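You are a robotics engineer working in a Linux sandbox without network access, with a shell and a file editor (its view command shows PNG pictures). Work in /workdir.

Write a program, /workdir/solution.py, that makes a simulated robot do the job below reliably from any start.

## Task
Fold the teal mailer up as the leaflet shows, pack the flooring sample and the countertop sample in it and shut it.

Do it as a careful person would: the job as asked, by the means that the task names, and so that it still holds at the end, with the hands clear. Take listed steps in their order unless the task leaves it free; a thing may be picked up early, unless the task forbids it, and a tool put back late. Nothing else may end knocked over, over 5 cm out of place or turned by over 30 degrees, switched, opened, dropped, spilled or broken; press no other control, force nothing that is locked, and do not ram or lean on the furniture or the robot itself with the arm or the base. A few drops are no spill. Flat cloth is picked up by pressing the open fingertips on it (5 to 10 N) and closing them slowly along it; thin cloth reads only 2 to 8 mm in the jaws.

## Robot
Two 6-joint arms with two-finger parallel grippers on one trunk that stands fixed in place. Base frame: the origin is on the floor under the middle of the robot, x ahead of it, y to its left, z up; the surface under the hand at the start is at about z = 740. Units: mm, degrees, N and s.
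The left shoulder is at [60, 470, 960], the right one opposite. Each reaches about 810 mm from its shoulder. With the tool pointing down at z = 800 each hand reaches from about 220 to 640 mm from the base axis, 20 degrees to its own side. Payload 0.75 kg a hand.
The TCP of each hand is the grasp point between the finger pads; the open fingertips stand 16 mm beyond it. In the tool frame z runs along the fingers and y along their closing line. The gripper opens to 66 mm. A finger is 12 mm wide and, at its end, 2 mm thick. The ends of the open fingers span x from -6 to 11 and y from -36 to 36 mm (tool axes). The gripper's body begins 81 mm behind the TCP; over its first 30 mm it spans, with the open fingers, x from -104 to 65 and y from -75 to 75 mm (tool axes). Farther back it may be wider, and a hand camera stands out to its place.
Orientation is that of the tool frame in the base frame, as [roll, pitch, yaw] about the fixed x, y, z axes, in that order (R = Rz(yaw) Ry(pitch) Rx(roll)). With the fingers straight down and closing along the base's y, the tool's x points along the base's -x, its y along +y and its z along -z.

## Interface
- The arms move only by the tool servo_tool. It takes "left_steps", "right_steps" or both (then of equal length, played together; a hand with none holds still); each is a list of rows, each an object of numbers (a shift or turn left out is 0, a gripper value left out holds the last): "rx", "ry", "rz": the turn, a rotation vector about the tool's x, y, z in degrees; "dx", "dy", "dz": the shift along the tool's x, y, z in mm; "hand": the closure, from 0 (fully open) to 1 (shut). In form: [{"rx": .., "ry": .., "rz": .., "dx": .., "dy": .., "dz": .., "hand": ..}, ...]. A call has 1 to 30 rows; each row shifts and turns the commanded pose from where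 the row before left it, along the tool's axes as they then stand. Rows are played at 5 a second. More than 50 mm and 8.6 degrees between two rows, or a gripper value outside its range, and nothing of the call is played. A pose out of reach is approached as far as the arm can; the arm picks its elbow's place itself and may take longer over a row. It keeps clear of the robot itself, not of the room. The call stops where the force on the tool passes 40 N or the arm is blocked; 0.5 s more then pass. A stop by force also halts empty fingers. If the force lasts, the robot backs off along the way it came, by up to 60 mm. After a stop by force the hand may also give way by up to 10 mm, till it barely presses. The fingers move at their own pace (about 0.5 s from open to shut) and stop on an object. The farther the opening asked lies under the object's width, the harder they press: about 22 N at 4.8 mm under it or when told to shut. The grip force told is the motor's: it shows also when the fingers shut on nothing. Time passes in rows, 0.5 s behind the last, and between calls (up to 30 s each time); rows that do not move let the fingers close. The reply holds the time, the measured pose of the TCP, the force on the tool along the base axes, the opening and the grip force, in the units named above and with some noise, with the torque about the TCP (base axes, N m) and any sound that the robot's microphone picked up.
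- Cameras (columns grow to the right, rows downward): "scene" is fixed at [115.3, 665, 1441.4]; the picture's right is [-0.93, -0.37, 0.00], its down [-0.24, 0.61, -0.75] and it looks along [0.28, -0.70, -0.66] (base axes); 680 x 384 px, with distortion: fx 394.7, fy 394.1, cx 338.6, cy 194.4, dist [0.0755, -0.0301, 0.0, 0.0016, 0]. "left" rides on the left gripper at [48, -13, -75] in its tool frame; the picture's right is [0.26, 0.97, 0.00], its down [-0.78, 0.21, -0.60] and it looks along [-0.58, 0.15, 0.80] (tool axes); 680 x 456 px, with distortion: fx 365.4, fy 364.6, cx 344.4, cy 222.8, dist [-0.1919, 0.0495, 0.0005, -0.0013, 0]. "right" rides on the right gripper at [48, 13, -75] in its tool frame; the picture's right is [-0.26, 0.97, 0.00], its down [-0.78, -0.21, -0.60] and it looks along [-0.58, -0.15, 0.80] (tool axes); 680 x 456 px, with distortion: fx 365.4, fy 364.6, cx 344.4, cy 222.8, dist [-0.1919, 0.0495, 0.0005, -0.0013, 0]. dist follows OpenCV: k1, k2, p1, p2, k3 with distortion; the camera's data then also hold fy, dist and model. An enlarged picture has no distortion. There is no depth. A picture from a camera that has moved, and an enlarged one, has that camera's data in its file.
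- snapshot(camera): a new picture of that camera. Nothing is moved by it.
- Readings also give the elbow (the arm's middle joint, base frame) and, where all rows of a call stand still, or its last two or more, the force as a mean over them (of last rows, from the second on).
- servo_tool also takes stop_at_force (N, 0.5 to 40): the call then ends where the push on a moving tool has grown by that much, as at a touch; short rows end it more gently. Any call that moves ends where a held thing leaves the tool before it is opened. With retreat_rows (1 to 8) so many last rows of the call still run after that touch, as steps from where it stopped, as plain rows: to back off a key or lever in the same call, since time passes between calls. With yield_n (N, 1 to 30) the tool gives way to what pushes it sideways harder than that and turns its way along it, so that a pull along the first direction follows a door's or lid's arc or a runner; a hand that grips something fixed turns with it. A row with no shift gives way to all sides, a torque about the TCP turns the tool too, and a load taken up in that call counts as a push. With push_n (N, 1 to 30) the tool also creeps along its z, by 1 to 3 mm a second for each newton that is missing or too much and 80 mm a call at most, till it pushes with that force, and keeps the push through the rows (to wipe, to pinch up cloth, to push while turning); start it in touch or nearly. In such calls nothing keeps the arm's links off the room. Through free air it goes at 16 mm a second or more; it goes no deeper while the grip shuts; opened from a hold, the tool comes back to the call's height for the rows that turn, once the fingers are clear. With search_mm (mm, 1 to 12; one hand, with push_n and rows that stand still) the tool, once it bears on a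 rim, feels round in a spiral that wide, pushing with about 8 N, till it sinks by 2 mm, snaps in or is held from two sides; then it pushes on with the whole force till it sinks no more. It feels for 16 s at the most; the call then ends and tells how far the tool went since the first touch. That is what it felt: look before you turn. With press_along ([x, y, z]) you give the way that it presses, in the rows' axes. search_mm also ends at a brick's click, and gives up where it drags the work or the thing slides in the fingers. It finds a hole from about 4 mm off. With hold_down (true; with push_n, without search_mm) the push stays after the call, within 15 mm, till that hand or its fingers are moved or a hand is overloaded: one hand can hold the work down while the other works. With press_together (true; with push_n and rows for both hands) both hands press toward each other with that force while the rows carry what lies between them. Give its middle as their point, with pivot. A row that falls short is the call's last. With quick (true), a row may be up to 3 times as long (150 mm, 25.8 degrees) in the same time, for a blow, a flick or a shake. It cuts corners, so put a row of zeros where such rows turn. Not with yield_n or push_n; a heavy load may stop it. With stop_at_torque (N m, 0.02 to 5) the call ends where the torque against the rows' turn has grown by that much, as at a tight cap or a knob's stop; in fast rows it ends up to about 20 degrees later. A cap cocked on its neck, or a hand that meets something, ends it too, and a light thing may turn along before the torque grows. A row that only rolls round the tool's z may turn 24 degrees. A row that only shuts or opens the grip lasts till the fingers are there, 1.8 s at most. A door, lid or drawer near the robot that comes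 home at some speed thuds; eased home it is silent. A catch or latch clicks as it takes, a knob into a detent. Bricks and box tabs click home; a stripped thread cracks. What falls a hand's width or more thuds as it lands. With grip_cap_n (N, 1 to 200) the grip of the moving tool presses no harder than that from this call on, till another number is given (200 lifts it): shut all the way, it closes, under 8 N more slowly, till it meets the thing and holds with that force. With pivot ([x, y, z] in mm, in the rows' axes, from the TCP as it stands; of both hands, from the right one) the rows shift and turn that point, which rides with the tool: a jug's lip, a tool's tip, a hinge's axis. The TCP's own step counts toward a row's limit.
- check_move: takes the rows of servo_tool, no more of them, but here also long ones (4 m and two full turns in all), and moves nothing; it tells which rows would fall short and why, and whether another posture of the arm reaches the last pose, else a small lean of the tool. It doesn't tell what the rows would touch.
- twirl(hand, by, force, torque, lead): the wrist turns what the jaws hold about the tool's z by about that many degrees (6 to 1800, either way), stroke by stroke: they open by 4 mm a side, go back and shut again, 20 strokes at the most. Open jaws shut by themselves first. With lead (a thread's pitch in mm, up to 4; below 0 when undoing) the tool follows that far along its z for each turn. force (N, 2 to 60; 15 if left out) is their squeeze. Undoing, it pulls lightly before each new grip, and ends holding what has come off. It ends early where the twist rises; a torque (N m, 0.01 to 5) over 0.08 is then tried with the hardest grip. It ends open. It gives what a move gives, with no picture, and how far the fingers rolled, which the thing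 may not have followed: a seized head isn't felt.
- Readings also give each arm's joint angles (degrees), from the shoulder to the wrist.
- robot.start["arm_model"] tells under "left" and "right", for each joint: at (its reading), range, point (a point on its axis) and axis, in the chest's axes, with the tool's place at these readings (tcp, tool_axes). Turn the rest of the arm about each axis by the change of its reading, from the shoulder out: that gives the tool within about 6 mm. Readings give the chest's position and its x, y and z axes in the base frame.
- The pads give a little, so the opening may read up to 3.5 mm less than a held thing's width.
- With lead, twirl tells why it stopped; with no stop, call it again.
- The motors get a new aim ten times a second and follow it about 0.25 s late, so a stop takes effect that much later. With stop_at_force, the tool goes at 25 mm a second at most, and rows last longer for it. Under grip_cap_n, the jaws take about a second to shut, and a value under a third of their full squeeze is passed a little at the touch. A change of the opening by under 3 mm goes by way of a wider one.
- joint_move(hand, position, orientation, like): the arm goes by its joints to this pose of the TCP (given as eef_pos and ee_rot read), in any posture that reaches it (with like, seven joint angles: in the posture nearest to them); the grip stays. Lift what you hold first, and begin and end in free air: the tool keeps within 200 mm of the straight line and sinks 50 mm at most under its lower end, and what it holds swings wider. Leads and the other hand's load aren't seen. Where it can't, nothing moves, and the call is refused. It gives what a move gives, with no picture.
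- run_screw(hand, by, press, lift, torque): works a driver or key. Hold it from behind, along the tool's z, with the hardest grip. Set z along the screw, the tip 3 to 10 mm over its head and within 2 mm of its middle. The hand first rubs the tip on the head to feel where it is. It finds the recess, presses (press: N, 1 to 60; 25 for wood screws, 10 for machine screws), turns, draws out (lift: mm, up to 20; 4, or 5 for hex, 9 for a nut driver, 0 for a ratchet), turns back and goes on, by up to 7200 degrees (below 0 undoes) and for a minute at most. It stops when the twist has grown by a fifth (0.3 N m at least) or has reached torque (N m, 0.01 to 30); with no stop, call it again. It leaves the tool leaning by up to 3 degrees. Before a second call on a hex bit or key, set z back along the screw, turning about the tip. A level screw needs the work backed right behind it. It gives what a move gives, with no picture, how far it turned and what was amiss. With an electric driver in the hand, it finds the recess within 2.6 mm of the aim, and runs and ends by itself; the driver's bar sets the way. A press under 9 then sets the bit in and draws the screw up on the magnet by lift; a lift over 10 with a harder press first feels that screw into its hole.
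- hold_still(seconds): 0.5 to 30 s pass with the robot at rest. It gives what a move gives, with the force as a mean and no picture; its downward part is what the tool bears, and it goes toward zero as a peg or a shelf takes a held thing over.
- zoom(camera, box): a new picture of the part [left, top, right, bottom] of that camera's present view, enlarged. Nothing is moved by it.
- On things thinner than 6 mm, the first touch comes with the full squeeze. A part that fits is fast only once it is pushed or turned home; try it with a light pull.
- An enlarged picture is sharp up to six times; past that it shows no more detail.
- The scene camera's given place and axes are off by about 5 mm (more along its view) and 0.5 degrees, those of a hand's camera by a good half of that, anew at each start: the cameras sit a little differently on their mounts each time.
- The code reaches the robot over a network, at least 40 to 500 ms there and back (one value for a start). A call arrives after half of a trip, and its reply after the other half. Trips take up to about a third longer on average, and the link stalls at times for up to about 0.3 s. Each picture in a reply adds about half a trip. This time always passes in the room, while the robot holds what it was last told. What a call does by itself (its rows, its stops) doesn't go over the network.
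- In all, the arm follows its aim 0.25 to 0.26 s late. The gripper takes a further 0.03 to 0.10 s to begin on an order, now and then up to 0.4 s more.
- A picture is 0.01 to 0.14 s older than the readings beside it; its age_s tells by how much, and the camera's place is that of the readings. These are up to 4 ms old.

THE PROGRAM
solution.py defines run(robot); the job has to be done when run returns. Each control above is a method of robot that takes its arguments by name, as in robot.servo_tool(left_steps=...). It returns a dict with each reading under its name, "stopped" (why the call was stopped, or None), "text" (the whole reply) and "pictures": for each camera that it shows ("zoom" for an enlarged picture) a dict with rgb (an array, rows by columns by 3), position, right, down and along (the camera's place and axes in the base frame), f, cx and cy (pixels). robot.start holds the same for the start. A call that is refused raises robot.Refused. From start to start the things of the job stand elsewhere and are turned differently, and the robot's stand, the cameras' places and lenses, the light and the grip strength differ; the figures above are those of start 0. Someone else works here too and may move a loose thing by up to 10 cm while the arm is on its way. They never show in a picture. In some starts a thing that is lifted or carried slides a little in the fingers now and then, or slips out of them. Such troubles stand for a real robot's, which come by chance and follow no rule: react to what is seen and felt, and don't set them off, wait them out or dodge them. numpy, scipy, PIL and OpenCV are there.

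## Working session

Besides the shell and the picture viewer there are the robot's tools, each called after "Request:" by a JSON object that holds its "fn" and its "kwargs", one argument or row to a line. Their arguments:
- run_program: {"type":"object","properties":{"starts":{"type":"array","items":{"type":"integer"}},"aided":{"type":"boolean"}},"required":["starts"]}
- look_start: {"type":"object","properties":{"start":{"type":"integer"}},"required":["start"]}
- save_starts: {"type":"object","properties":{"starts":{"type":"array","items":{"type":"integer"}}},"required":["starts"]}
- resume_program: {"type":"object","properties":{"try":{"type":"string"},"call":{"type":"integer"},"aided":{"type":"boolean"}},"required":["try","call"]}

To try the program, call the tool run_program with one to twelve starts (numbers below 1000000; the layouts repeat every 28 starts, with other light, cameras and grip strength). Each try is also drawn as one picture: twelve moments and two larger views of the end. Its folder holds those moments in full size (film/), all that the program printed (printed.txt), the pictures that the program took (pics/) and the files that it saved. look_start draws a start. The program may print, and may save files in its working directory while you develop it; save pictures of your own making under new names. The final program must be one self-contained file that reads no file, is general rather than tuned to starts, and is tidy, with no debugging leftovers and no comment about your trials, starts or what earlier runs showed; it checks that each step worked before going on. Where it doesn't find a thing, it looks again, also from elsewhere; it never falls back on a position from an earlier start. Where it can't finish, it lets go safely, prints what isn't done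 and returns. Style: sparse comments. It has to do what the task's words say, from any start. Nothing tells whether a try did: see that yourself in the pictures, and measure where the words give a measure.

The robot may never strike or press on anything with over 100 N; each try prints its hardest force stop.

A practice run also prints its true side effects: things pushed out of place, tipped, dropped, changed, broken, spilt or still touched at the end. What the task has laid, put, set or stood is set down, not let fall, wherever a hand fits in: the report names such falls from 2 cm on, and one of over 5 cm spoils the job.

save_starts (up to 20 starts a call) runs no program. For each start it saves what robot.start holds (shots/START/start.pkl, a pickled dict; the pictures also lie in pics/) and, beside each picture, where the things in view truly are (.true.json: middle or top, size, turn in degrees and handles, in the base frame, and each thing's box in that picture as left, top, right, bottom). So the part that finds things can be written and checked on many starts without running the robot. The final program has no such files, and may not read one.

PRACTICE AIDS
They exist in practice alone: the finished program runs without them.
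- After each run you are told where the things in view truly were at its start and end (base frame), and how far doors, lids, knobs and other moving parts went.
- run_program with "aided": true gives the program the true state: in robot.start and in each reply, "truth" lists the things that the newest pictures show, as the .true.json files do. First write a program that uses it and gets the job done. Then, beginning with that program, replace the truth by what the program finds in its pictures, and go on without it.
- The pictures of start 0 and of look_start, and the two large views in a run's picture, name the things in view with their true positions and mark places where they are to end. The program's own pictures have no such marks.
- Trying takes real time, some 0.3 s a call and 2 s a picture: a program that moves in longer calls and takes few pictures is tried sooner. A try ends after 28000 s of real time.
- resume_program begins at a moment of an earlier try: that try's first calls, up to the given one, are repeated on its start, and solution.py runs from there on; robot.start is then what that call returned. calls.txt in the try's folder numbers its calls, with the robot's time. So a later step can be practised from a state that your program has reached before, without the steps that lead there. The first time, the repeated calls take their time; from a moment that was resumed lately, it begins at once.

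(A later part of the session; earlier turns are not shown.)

```bash
cd /workdir; cat src/d_job.py
```

```text
# ---------------------------------------------------------------- the job

HALF_DEPTH, WALL, LID = 56.6, 65.2, 109.2
# Where the mailer is put (x, y, yaw) so that the hands can get at a part of it.
FOR_BACK, FOR_EARS, FOR_FRONT, FOR_LID = (305, 0, -90), (316, 0, -90), (333, 15, -56), (340, 0, -90)
FOR_SIDE = {RIGHT: (308, 25, -75), LEFT: (305, -15, -105)}
# The blank sweeps the table this far to either side.
WORK_WIDTH = 275
# Nearer to the robot's plate than this, a hand on the table has to lean away from it.
NEAR = PLATE_EDGE + 90


def crease_force(length, angle, radius):
    """About what it takes to bend a crease of that length, at that distance from it."""
    return .074 * length * (min(angle, 12) + .38 * max(0, angle - 12)) / radius


class Flap:
    """A flap that lies on the table, and the open hand that works on it with one finger."""

    def __init__(self, job, crease, lean, camera):
        if crease == 'front':
            self.side, hinge, out, toward, self.length, self.width = RIGHT, (55, -HALF_DEPTH), -job.v, job.u, 65, 180
        else:
            self.side = crease[1]
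            u, v, self.length, self.width = {'back ear': (90, 82, 50.2, 60), 'inner': (165, 0, 61, 107)}[crease[0]]
            hinge, out, toward = (self.side * u, v), self.side * job.u, -job.v
        self.hinge, self.out = job.at(*hinge, 0), out
        self.level = leaning(toward, lean, camera * toward)
        corner = TIP[0] + 5 * camera * np.sign(lean)
        self.outer_tip = np.array([corner, np.sign(self.level[:, 1] @ out) * OPENING / 2, TIP[2]])

    def at(self, out, z):
        return self.hinge + out * self.out + z * UP

    def axes(self, tilt):
        return rot(np.cross(UP, self.out), tilt) @ self.level


class Job(Sight):

    def __init__(self, robot):
        super().__init__(robot)
        self.samples = {}

    # ------------------------------------------------------------ the mailer's frame

    @property
    def u(self):
        return np.array([*cs(self.state[5]), 0])

    @property
    def v(self):
        return np.cross(UP, self.u)

    def at(self, u, v, z):
        return np.r_[self.state[:2], TABLE + z] + u * self.u + v * self.v

    def across(self, side, lean, tilt=0):
        """A hand that closes along v and leans to its side."""
        return rot(self.u, tilt) @ leaning(side * self.u, lean, -side * self.u)

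    def along(self, lean, tilt=0):
        """A hand that closes along u and leans toward the front."""
        return rot(self.v, tilt) @ leaning(-self.v, lean, -self.v)

    def lies_at(self, place, within):
        return np.linalg.norm((self.state[[0, 1, 5]] - place) * (1, 1, 2)) < within

    def way_to(self, place, point):
        """The points that one on the mailer passes, and the turns so far, as the mailer slides to a place."""
        shift, spin = np.r_[place[:2] - self.state[:2], 0], place[2] - self.state[5]
        middle, count = self.at(0, 0, 0), int(2 + abs(spin) / 8)
        return [(middle + shift * t + rot(UP, spin * t) @ (point - middle), rot(UP, spin * t))
                for t in np.arange(1, count + 1) / count]

    # ------------------------------------------------------------ trying and checking

    def until(self, what, action, done, tries=4):
        for _ in range(tries):
            try:
                action()
            except Failed:
                self.withdraw(LEFT, RIGHT)
            if done():
                return
        raise Failed(f'could not {what}')

    def withdraw(self, *sides):
        for side in sides:
            arm = self.arms[side]
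            with suppress(Failed):
                if arm.point[2] < TABLE + 150:
                    self.arms.release(side, min(OPENING, arm.gap + 25), 50)
                    self.arms.lift(side, height=max(130, arm.goal[2] - TABLE))
        self.rest(*sides)

    def still_there(self):
        """A last look before a hand closes in."""
        if self.look() > 25:
            raise Failed('the mailer was moved')

    def stands(self, crease, low, high):
        """Looks whether a crease's angle is in the range."""
        self.look(anywhere(crease, (low + high) / 2, 0, 110))
        return low <= self.angle(crease) <= high

    # ------------------------------------------------------------ moving and holding the mailer

    def press_on(self, spots, force, lean):
        """Puts shut fingers on the blank."""
        for side in spots:
            self.arms[side].tip = TIP
        axes = {side: leaning(sided(side, 2 * (self.at(*spot, 0)[0] < NEAR), 1), lean, -AHEAD) for side, spot in spots.items()}
        self.arms.together({side: [(self.at(*spot, 90), axes[side], 0, FREE)] for side, spot in spots.items()}, swing=7, rest=1)
        self.still_there()
        self.arms.together({side: [(self.at(*spot, 8),)] for side, spot in spots.items()})
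        self.arms.land(spots, force)

    def drag(self, place):
        """Slides the blank on the table with a finger on each side flap."""
        def awkward(side, spot):
            points = [self.at(*spot, 0), self.way_to(place, self.at(*spot, 0))[-1][0]]
            reach = max(np.linalg.norm((p + 55 * outward(side) - shoulder(side))[:2]) for p in points)
            return max(0, reach - 510) / 30 + max(0, 290 - min(p[0] for p in points)) / 20 + abs(spot[0]) / 300

        def slide():
            spots = {side: min(((side * u, v) for u in (125, 195) for v in (40, 0, -35)), key=lambda s: awkward(side, s))
                     for side in NAME}
            self.press_on(spots, 10, 15)
            self.arms.together({side: [(p, None, None, -15 * UP) for p, _ in self.way_to(place, self.arms[side].point)]
                                for side in NAME}, step=10)
            self.state[[0, 1, 5]] = place
            self.arms.lift(LEFT, RIGHT)
            self.rest(LEFT, RIGHT)

        def arrived():
            self.look()
            return self.lies_at(place, 11)

        if not self.lies_at(place, 14):
            self.until('slide the mailer', slide, arrived, 5)

    def pinch(self, side, force):
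        """Shuts the fingers on a wall and holds the mailer down by it."""
        self.arms.grip(side)
        self.arms.press(side, force)

    def hold_front(self, side, u, lean=28):
        self.arms[side].tip = TIP
        axes = self.across(side, lean)
        spot = lambda: self.at(side * u, -HALF_DEPTH - 1, 46)
        self.arms.go(side, (spot() + 60 * UP - 30 * axes[:, 2], axes, 42, FREE), swing=7, rest=1)
        self.still_there()
        axes = self.across(side, lean)
        self.arms.go(side, (spot() - 35 * axes[:, 2], axes), (spot(),))
        self.arms.settle(side, 1)
        self.pinch(side, 16)

    def hold_side(self, side):
        self.arms[side].tip = TIP
        spot = self.at(side * 90, 5, 28)
        self.arms.go(side, (spot + 62 * UP, self.along(8, side * 4), 26, FREE), (spot,), step=15)
        self.arms.settle(side, 2)
        self.pinch(side, 10)

    def carry(self, side, place):
        """Slides the mailer with the hand that holds it."""
        arm = self.arms[side]
        self.arms.go(side, *[(p + UP, spin @ arm.axes, None, FREE) for p, spin in self.way_to(place, arm.goal)], step=8, swing=3)
        self.arms.settle(side)
        self.state[[0, 1, 5]] = place
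        self.arms.go(side, (arm.stay() - UP, None, 0, -16 * UP))
        self.arms.calm(side)

    # ------------------------------------------------------------ flaps that lie flat

    def pry(self, crease, lean, camera, cap, top=30, rate=2.5):
        """Clamps a flap between one finger at its edge and one behind its crease, and rocks it up."""
        flap = Flap(self, crease, lean, camera)
        side, arms = flap.side, self.arms
        arm = arms[side]
        arm.tip = outer = flap.outer_tip
        inner = outer * (1, -1, 1)
        arms.go(side, (flap.at(flap.length + 9, 70), flap.axes(6), OPENING, FREE), swing=7, rest=1)
        self.still_there()
        flap = Flap(self, crease, lean, camera)
        arms.go(side, (flap.at(flap.length + 9, 5), flap.axes(6)))
        arms.land([side], 12)
        arm.shift = arm.shift - (arm.point[2] - TABLE) * UP
        edge = arm.point

        # The inner finger's height on the card tells how the hand is really tilted.
        arm.tip, pivot = inner, edge + flap.axes(2.6) @ (inner - outer)
        arms.go(side, (pivot, flap.axes(2.6), None, -12 * UP), (pivot, flap.axes(-1.5)))
        skew = np.degrees((arm.point[2] - TABLE - 2.6) / 67)

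        arm.tip = outer
        arms.go(side, (edge, flap.axes(6 + skew), None, -6 * UP), (edge - 18 * flap.out, None, None, -6 * UP - 3 * flap.out), step=5)
        edge = arm.stay()
        self.state[:2] += flap.out[:2] * ((edge - flap.at(flap.length, 0)) @ flap.out)
        arm.tip, pivot = inner, edge + flap.axes(2.6 + skew) @ (inner - outer)
        load = -20.5 * UP - 3.5 * flap.out
        arms.go(side, (pivot, flap.axes(2.6 + skew), None, -12 * UP), (pivot, flap.axes(2 + skew), None, -20.5 * UP))
        arms.go(side, *[(pivot - k * flap.out, None, OPENING - 2 * k, load) for k in range(4)], (pivot - 3 * flap.out, None, 0),
                rest=2, grip_cap_n=cap)
        arm.tip = inner * (1, (arm.gap + 2) / OPENING, 1)
        pivot = arm.stay()
        arms.go(side, (pivot, flap.axes(-10), None, load), swing=2.5)
        arms.go(side, (pivot, flap.axes(-top), None, load), swing=rate, rest=10)
        arms.go(side, (pivot, None, OPENING, -3 * UP), (pivot, None, None, FREE), (pivot + 15 * UP,), (pivot + 80 * UP, flap.axes(0)))
        arms.grip(side, OPENING, 0)
        self.state = bent(self.state, {crease: .3 * top})

    def fold(self, crease, lean, camera, tilt, end, step, dwell):
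        """Gets a finger under a pried flap and folds it far over, as the card springs back."""
        flap = Flap(self, crease, lean, camera)
        side, length, out, axes = flap.side, flap.length, flap.out, flap.axes(tilt)
        self.arms[side].tip = flap.outer_tip
        radius = length - 12
        force = lambda t: crease_force(flap.width, t, radius)
        arc = lambda t, r=radius: flap.at(r * cs(t)[0], 2 + r * cs(t)[1])
        push = lambda t: force(t) * (UP * cs(t)[0] - out * cs(t)[1])
        rising = [(flap.at(length * cs(t)[0] - 2 - cs(tilt)[1] * min(12, t), max(0, length * cs(t)[1] - 12 * cs(tilt)[0])),
                   None, None, -out * max(7, force(t)) - 2 * UP * (t < 10)) for t in range(4, 76 - tilt, 7)]
        self.arms.go(side, (flap.at(length + 7, 80), axes, OPENING, FREE), (flap.at(length + 7, 2),),
                     (flap.at(length + 6, 0), None, None, -2 * UP), (flap.at(length - 1, 0), None, None, -2 * UP - 3 * out))
        self.arms.go(side, *rising, *[(arc(t), None, None, push(t)) for t in np.linspace(85 - tilt, end, 10)], step=step)
        self.arms.wait(dwell)
        self.arms.go(side, *[(arc(t), None, None, push(t) * max(0, t - 110) / 70) for t in range(end - 16, 79, -15)],
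                     (arc(75, length + 8), None, None, FREE), (arc(80, length + 45),), step=20)

    def fold_back_ear(self, side):
        ear = 'back ear', side

        def action():
            self.drag(FOR_BACK)
            if self.angle(ear) < 20:
                self.pry(ear, 15, 1, 8)
            self.press_on({-side: (-side * 50, 10)}, 20, 30)
            self.arms.calm(-side)
            self.fold(ear, 0, 1, 8, 176, 10, 6)
            self.arms.lift(-side)
            self.rest(LEFT, RIGHT)

        self.until(f'fold the {NAME[side]} back ear', action, lambda: self.stands(ear, 85, 115))

    def fold_front(self):
        ends = iter((152, 156, 158, 160, 160))

        def action():
            self.drag(FOR_FRONT)
            if self.angle('front') < 20:
                self.pry('front', 0, -1, 12, 21, .6)
            self.press_on({LEFT: (-40, 18)}, 23, 35)
            self.arms.calm(LEFT)
            self.fold('front', 5, -1, 12, next(ends), 2.5, 10)
            self.arms.lift(LEFT)
            self.rest(LEFT, RIGHT)

        self.until('fold the front wall', action, lambda: self.stands('front', 82, 100), 5)

    def sweep_front_ear(self, side):
        """Sweeps the ear round to the wall's inside and pinches its crease."""
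        self.arms[side].tip = TIP
        axes, radius = self.across(side, 15, 2), 35

        def at(t, gap=None, up=0):
            u, v = radius * np.array(cs(t))
            gap = max(0, v + 10) if gap is None else gap
            return (self.at(side * (90 + u), v - 59 - gap / 2, 31 + up), rot(self.u, np.interp(t, (-10, 50), (-17, 0))) @ axes, gap)

        def push(t):
            return crease_force(60, max(0, t), radius) * (self.v * cs(t)[0] - side * self.u * cs(t)[1]) * (t < 125)

        self.arms.go(side, (*at(-42, 0, 70), FREE), at(-42), swing=7)
        self.arms.go(side, *[(*at(t), push(t)) for t in (*range(-25, 106, 13), 120, 130, 140)], step=12)
        self.arms.go(side, at(150, 20), at(162, 10), (at(180, 0)[0] + 1.5 * self.v, axes, 0), rest=25)
        self.arms.go(side, at(160, 18), *map(at, (140, 120, 100, 85)), at(85, None, 70), step=15)

    def fold_front_ear(self, side):
        ear = 'front ear', side

        def action():
            self.drag(FOR_EARS)
            self.hold_front(-side, 42)
            self.sweep_front_ear(side)
            self.arms.release(-side, 40)
            self.rest(LEFT, RIGHT)

        self.until(f'fold the {NAME[side]} front ear', action, lambda: self.stands(ear, 85, 115))

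    def pry_side(self, side):
        inner = 'inner', side

        def action():
            self.drag(FOR_EARS)
            self.pry(inner, 0, 1, 9)
            self.rest(side)

        self.until(f'lift the {NAME[side]} side flap', action, lambda: self.stands(inner, 4, 25))

    # ------------------------------------------------------------ back and side walls

    def haul_back_wall(self):
        """Pinches the left back ear and swings the wall up by it till the ear meets the floor; keeps hold."""
        arm, start = self.arms[LEFT], max(0, self.angle('back'))
        arm.tip = TIP
        ear = lambda t: self.at(-87, HALF_DEPTH + 42 * cs(t)[0] - 33 * cs(t)[1], 1.5 + 42 * cs(t)[1] + 33 * cs(t)[0])
        axes = lambda t: self.along(min(t, 88) - 46)
        self.arms.go(LEFT, (ear(start) + 70 * UP, axes(max(35, start)), 30, FREE), (ear(start) + 25 * UP,), (ear(start), axes(start)))
        self.arms.settle(LEFT)
        self.arms.grip(LEFT)
        off = arm.point - ear(start)
        self.arms.go(LEFT, *[(ear(t) + off, axes(t), 0, -UP * np.interp(t, (40, 80), (2, 10))) for t in np.linspace(start, 95, 13)[1:]],
                     step=2.5, swing=2)
        self.arms.calm(LEFT)

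    def raise_back_wall(self):
        self.until('take hold of the front wall', lambda: self.hold_front(RIGHT, 40), lambda: self.arms[RIGHT].opening == 0)
        self.carry(RIGHT, FOR_SIDE[RIGHT])
        self.look()
        for _ in range(3):
            self.haul_back_wall()
            if self.stands('back', 84, 100):
                self.arms.release(RIGHT, 40, 90)
< truncated lines 329-347 >
...0), 0, FREE), (at(8, -5, 145),), swing=7)
            self.arms.go(RIGHT, *[(at(t, -5, 150, 6),) for t in np.linspace(0, -60, 8)], step=7, rest=20)
            self.arms.go(RIGHT, *[(at(t, -5, 145, 6),) for t in np.linspace(-60, -15, 4)], (at(0, 95, 150),), step=15)
            self.rest(RIGHT)
            self.look(anywhere('lid', -32, -60, 10))
            if self.angle('lid') < -20:
                return
        raise Failed('could not bend the lid back')

    def beside(self, side, finger, lean, u, z, tilt, gap, inward=0, down=0):
        """A waypoint that has the outer (1) or the inner (-1) fingertip at (u, z) beside or in the mailer."""
        c, s = finger * gap / 2 * np.array(cs(tilt))
        return self.at(side * (u - c), -8, z + s), self.along(lean, side * tilt), gap, -inward * side * self.u - down * UP

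    def lift_side(self, side):
        """Gets a finger under the side flap and creases the outer wall upright."""
        self.arms[side].tip = TIP
        at = lambda u, z, tilt, inward=0: self.beside(side, 1, 0, u, z, tilt, OPENING, inward)

        def arc(t):
            radius = np.interp(t, (0, 45), (122, 106))
            return at(95 + radius * cs(t)[0], 4 + radius * cs(t)[1], 45, 2 * cs(t)[1])

        self.arms.go(side, at(240, 110, 30), at(240, 25, 45), at(238, 5, 45), swing=7)
        self.arms.go(side, *map(arc, (0, 8, 16, 24, 32, 42, 52, 62, 72, 82, 92)), step=6)
        self.arms.wait(4)
        self.arms.go(side, arc(70), arc(50), at(200, 75, 45), at(235, 90, 40), step=12)

    def roll_side(self, side):
        """Rolls the inner wall over the ears and down, and works its tabs into their slots."""
        arms, arm = self.arms, self.arms[side]
        arm.tip = TIP
        at = lambda *way: self.beside(side, -1, 8, *way)
        arms.go(side, at(215, 110, 35, 20), at(205, 66, 35, 20))
        arms.go(side, at(175, 68, 35, 20), at(150, 84, 35, 25), at(122, 97, 30, 33), at(96, 101, 24, 42, 2), step=6)
        arms.go(side, at(80, 99, 22, 42, 2, 1), at(70, 90, 22, 34, 2, 2), at(67, 78, 20, 30, 2, 2), at(66, 66, 20, 29, 2, 3),
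                at(66, 54, 16, 28, 2, 3), at(66, 46, 12, 28, 2, 3), step=4)
        # The rim's crease has to take a set, or it holds the tabs up.
        arms.wait(18)
        gaps = (*range(29, 13, -1), *np.arange(13, 5.9, -.5))
        arms.go(side, at(64, 26, 0, 30, 2, 2), *[at(94 - g, np.interp(g, (6, 14, 30), (16, 20, 24)), 0, g) for g in gaps], step=3, rest=2)
        wall = np.r_[arm.point[:2], arm.goal[2]]
        arms.go(side, *[(wall - .4 * k * UP, None, 6 + .3 * k) for k in range(20)])
        rim = np.r_[wall[:2], TABLE + 69] - 2.5 * side * self.u
        arms.go(side, (wall, None, 20), (rim + 12 * UP,), (rim + 12 * UP, None, 0), (rim + 3 * UP,), step=12)
        arms.settle(side, 2)
        arms.go(side, *[(rim - 2 * UP, None, None, -force * UP) for force in (4, 12, 20, 25)], rest=4)
        arms.go(side, (rim, None, None, FREE), (rim + 30 * UP,))

    def look_at_side(self, side, *expected):
        chain = [(name, side) for name in ('outer', 'rim', 'inner')]
        shapes = [expected, (0, 0, 0), (0, 0, 10), (86, 94, 86)] + [(a, b, b) for a in (30, 50, 70) for b in (5, 30, 55)]
        self.look([dict(zip(chain, angles)) for angles in shapes])
        return [self.angle(crease) for crease in chain]

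    def fold_side(self, side):
        """The other hand holds the mailer throughout."""
        for _ in range(5):
            try:
                if self.angle(('outer', side)) < 20:
                    self.lift_side(side)
                    if self.look_at_side(side, 48, 0, 12)[0] < 20:
                        self.pry(('inner', side), 0, 1, 9)
                        continue
                self.arms.heard = ''
                self.roll_side(side)
            except Failed:
                self.withdraw(side)
            self.rest(side)
            outer, rim, inner = self.look_at_side(side, 86, 94, 86)
            if 'click' in self.arms.heard and outer > 75 and rim + inner > 150:
                self.state = bent(self.state, {('front ear', side): 90, ('back ear', side): 90})
                return
        raise Failed(f'could not lock the {NAME[side]} side wall')

    def fold_right_side(self):
        self.ease_back_wall(4)
        self.fold_side(RIGHT)

    def fold_left_side(self):
        self.hold_side(RIGHT)
        self.arms.release(LEFT, 26, 90)
        self.rest(LEFT, out=300)
        self.carry(RIGHT, FOR_SIDE[LEFT])
        self.look()
        self.fold_side(LEFT)
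        self.carry(RIGHT, FOR_LID)
        self.arms.release(RIGHT, 26, 90)
        self.rest(RIGHT)
        self.look()

    # ------------------------------------------------------------ samples

    def grasp(self, shape, state):
        """Takes a sample from the table across its width; gives the hand."""
        side = RIGHT if state[1] < 0 else LEFT
        arm = self.arms[side]
        arm.tip = TIP
        spot = lambda: np.r_[state[:2], TABLE + 8]
        ways = [frame(-UP, np.array([*cs(state[5] + half), 0])) for half in (0, 180)]
        axes = min(ways, key=lambda a: abs(arm.joints(spot(), a, np.array([40, 30, 70, 0, 60, 0.0]))[5] - 20))
        if state[0] < NEAR:
            length, width = axes[:, 0], axes[:, 1]
            axes = turn(np.cross(UP, 30 * length[0] * length + 10 * width[0] * width)) @ axes
        self.arms.go(side, (spot() - 100 * axes[:, 2] + 40 * axes[:, 0], axes, OPENING, FREE), swing=7, rest=2)
        fit = self.fit_sample(shape, [self.view(side)], state)
        if fit.share < .6 or fit.hits < 15:
            raise Failed(f'the {shape.name} was moved')
        axes, state = rot(UP, fit.state[5] - state[5]) @ axes, fit.state
        self.arms.go(side, (spot() + 60 * UP, axes), (spot() + 25 * UP,))
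        self.arms.settle(side, 2)
        self.arms.go(side, (spot(),), step=8)
        self.arms.grip(side)
        self.holds(side, shape)
        return side

    def holds(self, side, shape):
        if abs(self.arms[side].gap + 1 - shape.width) > 4:
            raise Failed(f'the {shape.name} is not in the fingers')

    def set_down(self, side, shape, spot):
        """Lowers the held sample till it rests, with its underside at about that spot, and lets go."""
        self.arms.settle(side, 2)
        self.arms.go(side, (spot + 14 * UP,), step=8)
        self.holds(side, shape)
        self.arms.land([side], 2)
        self.arms.release(side, shape.width + 7, 100)

    def park(self, side, shape):
        """Lays the held sample lengthwise beside the working area."""
        arm, blank_edges = self.arms[side], MAILER.edges(self.state, UP)[0]
        spots = [sided(side, x, WORK_WIDTH + shape.width / 2 + 5, TABLE) for x in range(300, 500, 10)]
        crowded = lambda p: (np.abs(blank_edges - p)[:, :2] < (shape.length / 2 + 10, shape.width / 2 + 15)).all(1).any()
        spot = min(spots, key=lambda p: abs(p[0] - arm.goal[0]) + 1000 * crowded(p))
        heading = np.degrees(np.arctan2(arm.axes[1, 0], arm.axes[0, 0]))
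        self.arms.go(side, (arm.goal + 20 * UP,), (spot + 28 * UP, rot(UP, -wrap(heading, 180)) @ arm.axes), step=15)
        self.set_down(side, shape, spot)
        self.samples[shape.name] = np.r_[spot, 0, 0, 0]

    def lay_in(self, side, shape, height):
        self.arms.go(side, (self.arms[side].goal + 25 * UP,), step=15)
        self.arms.go(side, (self.at(side * 200, -10, 33), self.across(side, 0)), step=25)
        self.holds(side, shape)
        self.look()
        self.arms.go(side, (self.at(side * 180, 0, 93), self.across(side, 0)), (self.at(0, 3, 93),), step=20)
        self.set_down(side, shape, self.at(0, 3, height))

    def locate(self, shape, home):
        state = self.samples.pop(shape.name, None)
        return self.find_sample(shape, home) if state is None else state

    def make_room(self):
        """Moves aside the samples that lie where the blank will be swung."""
        for home, shape in SAMPLES.items():
            for _ in range(5):
                state = self.locate(shape, home)
                if np.abs(shape.edges(state, UP)[0][:, 1]).min() > WORK_WIDTH:
                    self.samples[shape.name] = state
                    break
                try:
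                    self.park(self.grasp(shape, state), shape)
                except Failed:
                    self.withdraw(LEFT, RIGHT)
            else:
                raise Failed(f'could not move the {shape.name} aside')
            self.rest(LEFT, RIGHT)
        self.look()

    def pack(self):
        height = 3
        for home, shape in SAMPLES.items():
            for _ in range(6):
                state = self.locate(shape, home)
                try:
                    side = self.grasp(shape, state)
                    if state[0] >= NEAR:
                        self.lay_in(side, shape, height)
                        break
                    self.park(side, shape)
                except Failed:
                    self.withdraw(LEFT, RIGHT)
            else:
                raise Failed(f'could not pack the {shape.name}')
            self.rest(LEFT, RIGHT)
            height += shape.height

    # ------------------------------------------------------------ lid

    def lid_axes(self, angle):
        """The way out along the lid and its inner normal, at an angle from upright toward shut."""
        c, s = cs(angle)
        return c * UP - s * self.v, -c * self.v - s * UP

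    def on_lid(self, angle, u, out, inward=0):
        along, normal = self.lid_axes(angle)
        return self.at(u, HALF_DEPTH + WALL * cs(self.angle('back'))[0], 66.5) + out * along + inward * normal

    def bend_tuck(self):
        """Pinches the tuck flap from the side and rolls it over."""
        self.arms[RIGHT].tip = TIP
        c, s = cs(72)

        def at(angle, bend, back=0):
            along = self.lid_axes(angle + bend)[0]
            axes = frame(-c * along - s * self.u, along)
            return self.on_lid(angle, 52, LID) + 36 * along - back * axes[:, 2], axes

        lid = lambda: self.angle('back') + self.angle('lid') - 90
        self.arms.go(RIGHT, (*at(lid(), self.angle('tuck'), 75), OPENING, FREE), swing=7, rest=1)
        self.still_there()
        self.arms.go(RIGHT, at(lid(), self.angle('tuck')))
        self.arms.grip(RIGHT)
        self.arms.go(RIGHT, *map(at, np.linspace(lid(), -5, 9), np.linspace(self.angle('tuck'), 112, 9)), step=6, swing=4)
        self.arms.wait(6)
        self.arms.go(RIGHT, at(-5, 95), at(-5, 80), at(-5, 68), (*at(-5, 68), 40), at(-5, 68), at(-5, 68, 75), step=15)
        self.state = bent(self.state, {'lid': -8})
        self.rest(RIGHT)

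    def fold_tuck(self):
        def done():
            self.look(anywhere('lid', -8, -50, 20), anywhere('tuck', 62, 0, 90))
            return self.angle('tuck') > 48

        self.until('fold the tuck flap', self.bend_tuck, done)

    def sweep_wing(self, side):
        """Sweeps a wing round to the lid's inside and pinches its crease."""
        self.arms[side].tip = TIP
        along, (c, s) = self.lid_axes(-5)[0], cs(60)
        axes = frame(-c * along - s * side * self.u, along)

        def at(t, gap=OPENING, radius=42, back=0):
            u, inward = radius * np.array(cs(t))
            return self.on_lid(-5, side * (81.8 + u), 56, inward + 2 - gap / 2) - back * axes[:, 2], axes, gap

        self.arms.go(side, (*at(-45, back=70), FREE), at(-45), swing=7)
        self.arms.go(side, *map(at, (-25, -5, 15, 30, 45, 60, 75, 90)), *[at(t, 42 * cs(t)[1] + 12) for t in (105, 120, 135)], step=10)
        self.arms.go(side, at(150, 24, 38), at(165, 12, 35), at(180, 0, 33), rest=25)
        self.arms.go(side, at(160, 22, 36), at(140, 42), at(120, 55), at(100, 62), at(85, back=70), step=15)

    def fold_wing(self, side):
        def action():
            self.hold_front(-side, 10, 20)
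            self.sweep_wing(side)
            self.arms.release(-side)
            self.rest(LEFT, RIGHT)

        self.until(f'fold the {NAME[side]} wing', action, lambda: self.stands(('wing', side), 85, 115))

    def push_lid_shut(self):
        """One open hand: its far finger brings the lid down, its near one steers the tuck flap in."""
        self.arms[RIGHT].tip = TIP
        hinge = HALF_DEPTH + WALL * cs(self.angle('back'))[0]

        def at(v, z, lean=8, tilt=0):
            c, s = OPENING / 2 * np.array(cs(tilt))
            return self.at(0, v + c, z + s), self.across(LEFT, -lean, tilt), OPENING

        arc = lambda t, r=125: at(hinge - r * cs(t)[1], 66.5 + r * cs(t)[0], np.interp(t, (0, 50), (25, 8)))
        self.rest(LEFT, out=300)
        self.arms.go(RIGHT, (*at(20, 230, 30), FREE), at(70, 222, 30), arc(-10, 140), arc(-10, 130))
        self.arms.settle(RIGHT)
        self.arms.go(RIGHT, *map(arc, (0, 10, 20, 30, 40, 50, 55)), step=5)
        self.arms.settle(RIGHT)
        self.arms.go(RIGHT, *[(*at(v, z), -2 * UP) for v, z in ((-41, 120), (-41, 105), (-39, 92), (-38, 84), (-41, 78), (-50, 73))],
                     (*at(-50, 78, 8, -10), -10 * UP), step=2.5)
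        self.arms.wait(8)
        self.arms.lift(RIGHT, height=140)
        self.rest(LEFT, RIGHT)

    def shut(self):
        def done():
            self.state = bent(self.state, {'tuck': 82})
            self.look(anywhere('lid', 97, -20, 90))
            return self.angle('back') + self.angle('lid') > 174

        self.until('shut the lid', self.push_lid_shut, done, 2)

    def steps(self):
        return [('finding the mailer', self.calibrate),
                ('making room', self.make_room),
                ('right back ear', lambda: self.fold_back_ear(RIGHT)),
                ('left back ear', lambda: self.fold_back_ear(LEFT)),
                ('front wall', self.fold_front),
                ('right front ear', lambda: self.fold_front_ear(RIGHT)),
                ('left front ear', lambda: self.fold_front_ear(LEFT)),
                ('prying the right side flap', lambda: self.pry_side(RIGHT)),
                ('prying the left side flap', lambda: self.pry_side(LEFT)),
                ('back wall', self.raise_back_wall),
                ('leaning the lid back', self.lean_lid_back),
                ('right side wall', self.fold_right_side),
                ('left side wall', self.fold_left_side),
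                ('packing the samples', self.pack),
                ('tuck flap', self.fold_tuck),
                ('right wing', lambda: self.fold_wing(RIGHT)),
                ('left wing', lambda: self.fold_wing(LEFT)),
                ('shutting the lid', self.shut)]


def run(robot):
    job = Job(robot)
    steps = job.steps()
    for number, (_, step) in enumerate(steps):
        try:
            step()
        except Failed as why:
            with suppress(Failed):
                job.withdraw(LEFT, RIGHT)
            print(f'Stopped: {why}. Not done:', ', '.join(name for name, _ in steps[number:]))
            return
    print('The mailer is folded, packed and shut.')
```

```bash
cd /workdir; sed -n 325,350p src/d_job.py; cat src/c_sight.py
```

```text
        for _ in range(3):
            self.haul_back_wall()
            if self.stands('back', 84, 100):
                self.arms.release(RIGHT, 40, 90)
                return self.arms.press(LEFT, 19)
            self.arms.release(LEFT)
            self.stands('back', 20, 60)
        raise Failed('could not raise the back wall')

    def ease_back_wall(self, degrees):
        """Lets the held wall lean out a little, as the side wall's rim must pass inside it."""
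        arm, hinge, spin = self.arms[LEFT], self.at(0, HALF_DEPTH, 1.5), rot(self.u, -degrees)
        self.arms.go(LEFT, (hinge + spin @ (arm.stay() - hinge), spin @ arm.axes, None, -7 * UP), step=1.5)
        self.arms.settle(LEFT)
        self.arms.calm(LEFT)
        self.state[MAILER.index['back']] -= degrees

    def lean_lid_back(self):
        """Bends the lid back, so that its wings are out of the side flaps' way."""
        self.arms[RIGHT].tip = TIP
        at = lambda t, u, r, off=0: self.at(u, HALF_DEPTH - r * cs(t)[1] - off * cs(t)[0], 66.7 + r * cs(t)[0] - off * cs(t)[1])
        for _ in range(3):
            self.arms.go(RIGHT, (at(15, 65, 145), self.along(22, 30), 0, FREE), (at(8, -5, 145),), swing=7)
            self.arms.go(RIGHT, *[(at(t, -5, 150, 6),) for t in np.linspace(0, -60, 8)], step=7, rest=20)
            self.arms.go(RIGHT, *[(at(t, -5, 145, 6),) for t in np.linspace(-60, -15, 4)], (at(0, 95, 150),), step=15)
            self.rest(RIGHT)


# ---------------------------------------------------------------- keeping track of things

SCENE = 0
AHEAD = np.array([1.0, 0, 0])
# How far off a camera's mount (mm, degrees), an arm's joints (degrees) and its tool (mm) may be.
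ERRORS = {SCENE: np.array([5, 5, 9, .5, .5, .5]),
          **dict.fromkeys(NAME, np.array([3, 3, 3, .35, .35, .35, 1.5, 1.5, 1.5, 3, 3, 3, 3, 5, 2]))}
# Poses that calibrate a hand: its place, the way it leans, by how much, and the side of its camera.
# Directions are (ahead, outward, up).
TOUR = (((-50, 70, 60), (0, 1), 0, (0, 1)), ((10, 60, 160), (0, 1), 15, (-1, 0)),
        ((50, 130, 60), (0, 1), 0, (-1, 0)), ((70, 80, 90), (-1, 0), 25, (-1, 0)),
        ((60, 170, 80), (.5, 1), 45, (-1, 0)), ((70, 90, 140), (.3, 1), 60, (-1, 0)),
        ((40, 90, 140), (0, 1), 20, (-1, 0)), ((0, 30, 110), (0, 1), 28, (-.2, -1)),
        ((20, 100, 130), (0, 1), 10, (1, 1)), ((150, 80, 130), (0, 1), 25, (1, 0)))


def outward(side):
    return np.array([0.0, -side, 0])


def sided(side, ahead, out, up=0):
    return ahead * AHEAD + out * outward(side) + up * UP


def leaning(toward, degrees, camera):
    """Fingers down, the hand leaning over toward one direction, its camera on the side of another."""
    c, s = cs(degrees)
    return frame(-c * UP - s * unit(toward), np.asarray(camera, float))


def bent(state, angles):
    state = state.copy()
    for crease, angle in angles.items():
        state[MAILER.index[crease]] = angle
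    return state


def anywhere(crease, expected, low, high):
    """Guesses for the angle of a crease, the expected one first."""
    return [{crease: angle} for angle in (expected, *range(low, high + 1, 10))]


class Sight:
    """The cameras' calibration and the mailer's state as last seen."""

    def __init__(self, robot):
        self.robot, self.arms = robot, Arms(robot)
        self.calibration = {camera: np.zeros(len(spread)) for camera, spread in ERRORS.items()}
        self.state = np.r_[320, -20, TABLE, 0, 0, -90, np.zeros(len(MAILER.index))]
        self.scene = self.view(SCENE)

    def angle(self, crease):
        return self.state[MAILER.index[crease]]

    def view(self, camera):
        name = NAME.get(camera, 'scene')
        return View(self.robot.snapshot(camera=name)['pictures'][name], self.arms, camera, self.calibration[camera])

    def zoomed(self, shape, state):
        """The scene camera's view, enlarged around a thing."""
        pixels = self.scene.project(shape.edges(state, self.scene.eye)[0])[0]
        size = np.array(self.scene.clear.shape[::-1])
        low = np.clip(pixels.min(0) - 16, 0, size - 70)
        box = [int(k) for k in (*low, *np.clip(pixels.max(0) + 16, low + 60, size - 1))]
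        picture = self.robot.zoom(camera='scene', box=box)['pictures']['zoom']
        return View(picture, self.arms, SCENE, self.calibration[SCENE])

    def rest(self, *sides, out=260, ahead=320):
        """Takes hands to the sides, from where their cameras see the mailer."""
        for side in sides:
            self.arms[side].tip = TIP
        self.arms.together({side: [(sided(side, ahead, out, TABLE + 170), leaning(AHEAD, 0, outward(side)), OPENING, FREE)]
                            for side in sides}, swing=7, rest=1)

    def outline(self, view):
        """The flat blank's outline in the view of a camera that is not yet calibrated."""
        state = search(MAILER, [view], self.state, grid(48, 48, 6), range(-12, 13, 3), 8)
        loose = abs(view.side)
        return track(MAILER, [view], state, np.r_[20, 20, 8 * loose, 3 * loose, 3 * loose, 8, np.zeros(len(state) - 6)])

    def find_blank(self):
        for out, ahead in ((260, 320), (180, 420), (340, 280)):
            self.rest(LEFT, RIGHT, out=out, ahead=ahead)
            views = [self.view(camera) for camera in ERRORS]
            self.state[[0, 1, 5]] = 320, -20, -90
            self.state = search(MAILER, views, self.state, grid(156, 228, 12), range(-66, 67, 6), 12)
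            if sum(fit.hits > 60 and fit.share > .7 for fit in map(self.outline, views)) > 1:
                return
        raise Failed('the mailer was not found')

    def tour(self):
        """Views of the blank from many postures of both arms, or None if it was moved meanwhile."""
        middle = np.r_[np.clip(self.state[:2], (290, -50), (340, 50)), TABLE]
        views = [self.zoomed(MAILER, self.state), self.view(LEFT), self.view(RIGHT)]
        for side in NAME:
            for place, toward, degrees, camera in TOUR:
                axes = leaning(sided(side, *toward), degrees, sided(side, *camera))
                self.arms.go(side, (middle + sided(side, *place), axes), swing=7, rest=2)
                views.append(self.view(side))
            self.rest(side)
        views.append(self.zoomed(MAILER, self.state))
        first, last = self.outline(views[0]), self.outline(views[-1])
        return views if np.abs(first.state - last.state).max() < 5 else None

    def adjust(self, matches, scales):
        """Finds the cameras' and arms' errors, with the blank's place, that explain all the outlines seen."""
        cuts = np.cumsum([6, *map(len, ERRORS.values())])[:-1]

        def misses(x):
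            place, *errors = np.split(x, cuts)
            state, errors = np.r_[place, self.state[6:]], dict(zip(ERRORS, errors))
            return np.concatenate([m.misses(MAILER, state, m.view.corrected(errors[m.view.side])) for m in matches])

        spread = np.concatenate([(30, 30, 0, 0, 0, 10), *ERRORS.values()])
        x = np.concatenate([self.state[:6], *self.calibration.values()])
        prior = x * (np.arange(len(x)) < 6)
        for scale in scales:
            x = solve(misses, x, prior, spread, scale, 1)
        self.state[:6], *errors = np.split(x, cuts)
        self.calibration = dict(zip(ERRORS, errors))
        return np.median(np.abs(misses(x)))

    def calibrate(self):
        for _ in range(3):
            self.find_blank()
            views = self.tour()
            if views is None:
                continue
            self.adjust([fit.matches[0] for fit in map(self.outline, views) if fit.share > .7], (30, 10, 3, 1.5))
            for view in (*views, self.scene):
                view.pose = view.corrected(self.calibration[view.side])
            if self.adjust([view.match(MAILER, self.state, 4) for view in views], (1, 1)) < 1.2:
                break
        else:
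            raise Failed('the cameras could not be calibrated on the mailer')
        for side in NAME:
            arm, errors = self.arms[side], self.calibration[side]
            arm.offsets, arm.shift = errors[6:12], base_shift(side, errors[6:12], errors[12:])

    def fit(self, views, state, guesses):
        """Picks the best of each list of guesses at creases, then fits the mailer's outline."""
        spread = np.r_[8, 8, .7, 1.2, 1.2, 3, np.where(state[6:] == 0, .5, 4)]
        for _ in range(2 if guesses else 1):
            for options in guesses:
                states = [bent(state, option) for option in options]
                scores = np.array([sum(view.overlap(MAILER, s) for view in views) for s in states])
                scores[0] += 150
                state = states[scores.argmax()]
                spread = bent(spread, dict.fromkeys(options[0], 10))
            state[2:5] = TABLE, 0, 0
            fit = track(MAILER, views, state, spread)
            state = fit.state
        return fit

    def look(self, *guesses):
        """Brings the mailer's state up to date; tells how far it lay from where it was thought to be."""
        for _ in range(2):
            views = [self.zoomed(MAILER, self.state), self.view(LEFT), self.view(RIGHT)]
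            fit = self.fit(views, self.state.copy(), guesses)
            if fit.share < .75:
                moved = search(MAILER, views, fit.state, grid(120, 120, 8), range(-35, 36, 5), 9)
                fit = max(fit, self.fit(views, moved, guesses), key=lambda f: f.hits)
            if fit.share > .5 and fit.hits > 40:
                shift, self.state = np.linalg.norm((fit.state - self.state)[[0, 1, 5]] * (1, 1, 2)), fit.state
                return shift
        raise Failed('the mailer was lost from sight')

    def fit_sample(self, shape, view, state):
        """The sample's state if the view shows it whole near the given one, else None."""
        fit = track(shape, [view], state, np.array([10, 10, 1, 0, 0, 12]), (12, 9, 6, 4, 3))
        return fit.state if fit.hits > .86 * len(shape.points) else None

    def find_sample(self, shape, side):
        """Looks for a sample on the table, on its own side first; gives its state."""
        for hand in (side, -side):
            for ahead, out in ((360, 330), (440, 250), (350, 440), (300, 200)):
                self.arms.go(hand, (sided(hand, ahead, out, TABLE + 240), leaning(AHEAD, 25, -AHEAD), OPENING), swing=7, rest=2)
                view = self.view(hand)
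                guess = search(shape, [view, self.view(SCENE)], np.r_[sided(hand, 390, 290, TABLE), 0, 0, 0],
                               grid(208, 272, 8), range(0, 180, 15), 6)
                state = self.fit_sample(shape, view, guess)
                if state is None and np.linalg.norm((guess[:3] - shoulder(hand))[:2]) < 530:
                    above = np.r_[np.clip(guess[0] - 15, 260, 520), guess[1], TABLE + 180]
                    self.arms.go(hand, (above, leaning(AHEAD, 0, -AHEAD)), swing=7, rest=2)
                    view = self.view(hand)
                    state = self.fit_sample(shape, view, search(shape, [view], guess, grid(60, 60, 5), range(0, 180, 10), 6))
                if state is not None:
                    return state
            self.rest(hand)
        raise Failed(f'the {shape.name} was not found')
```

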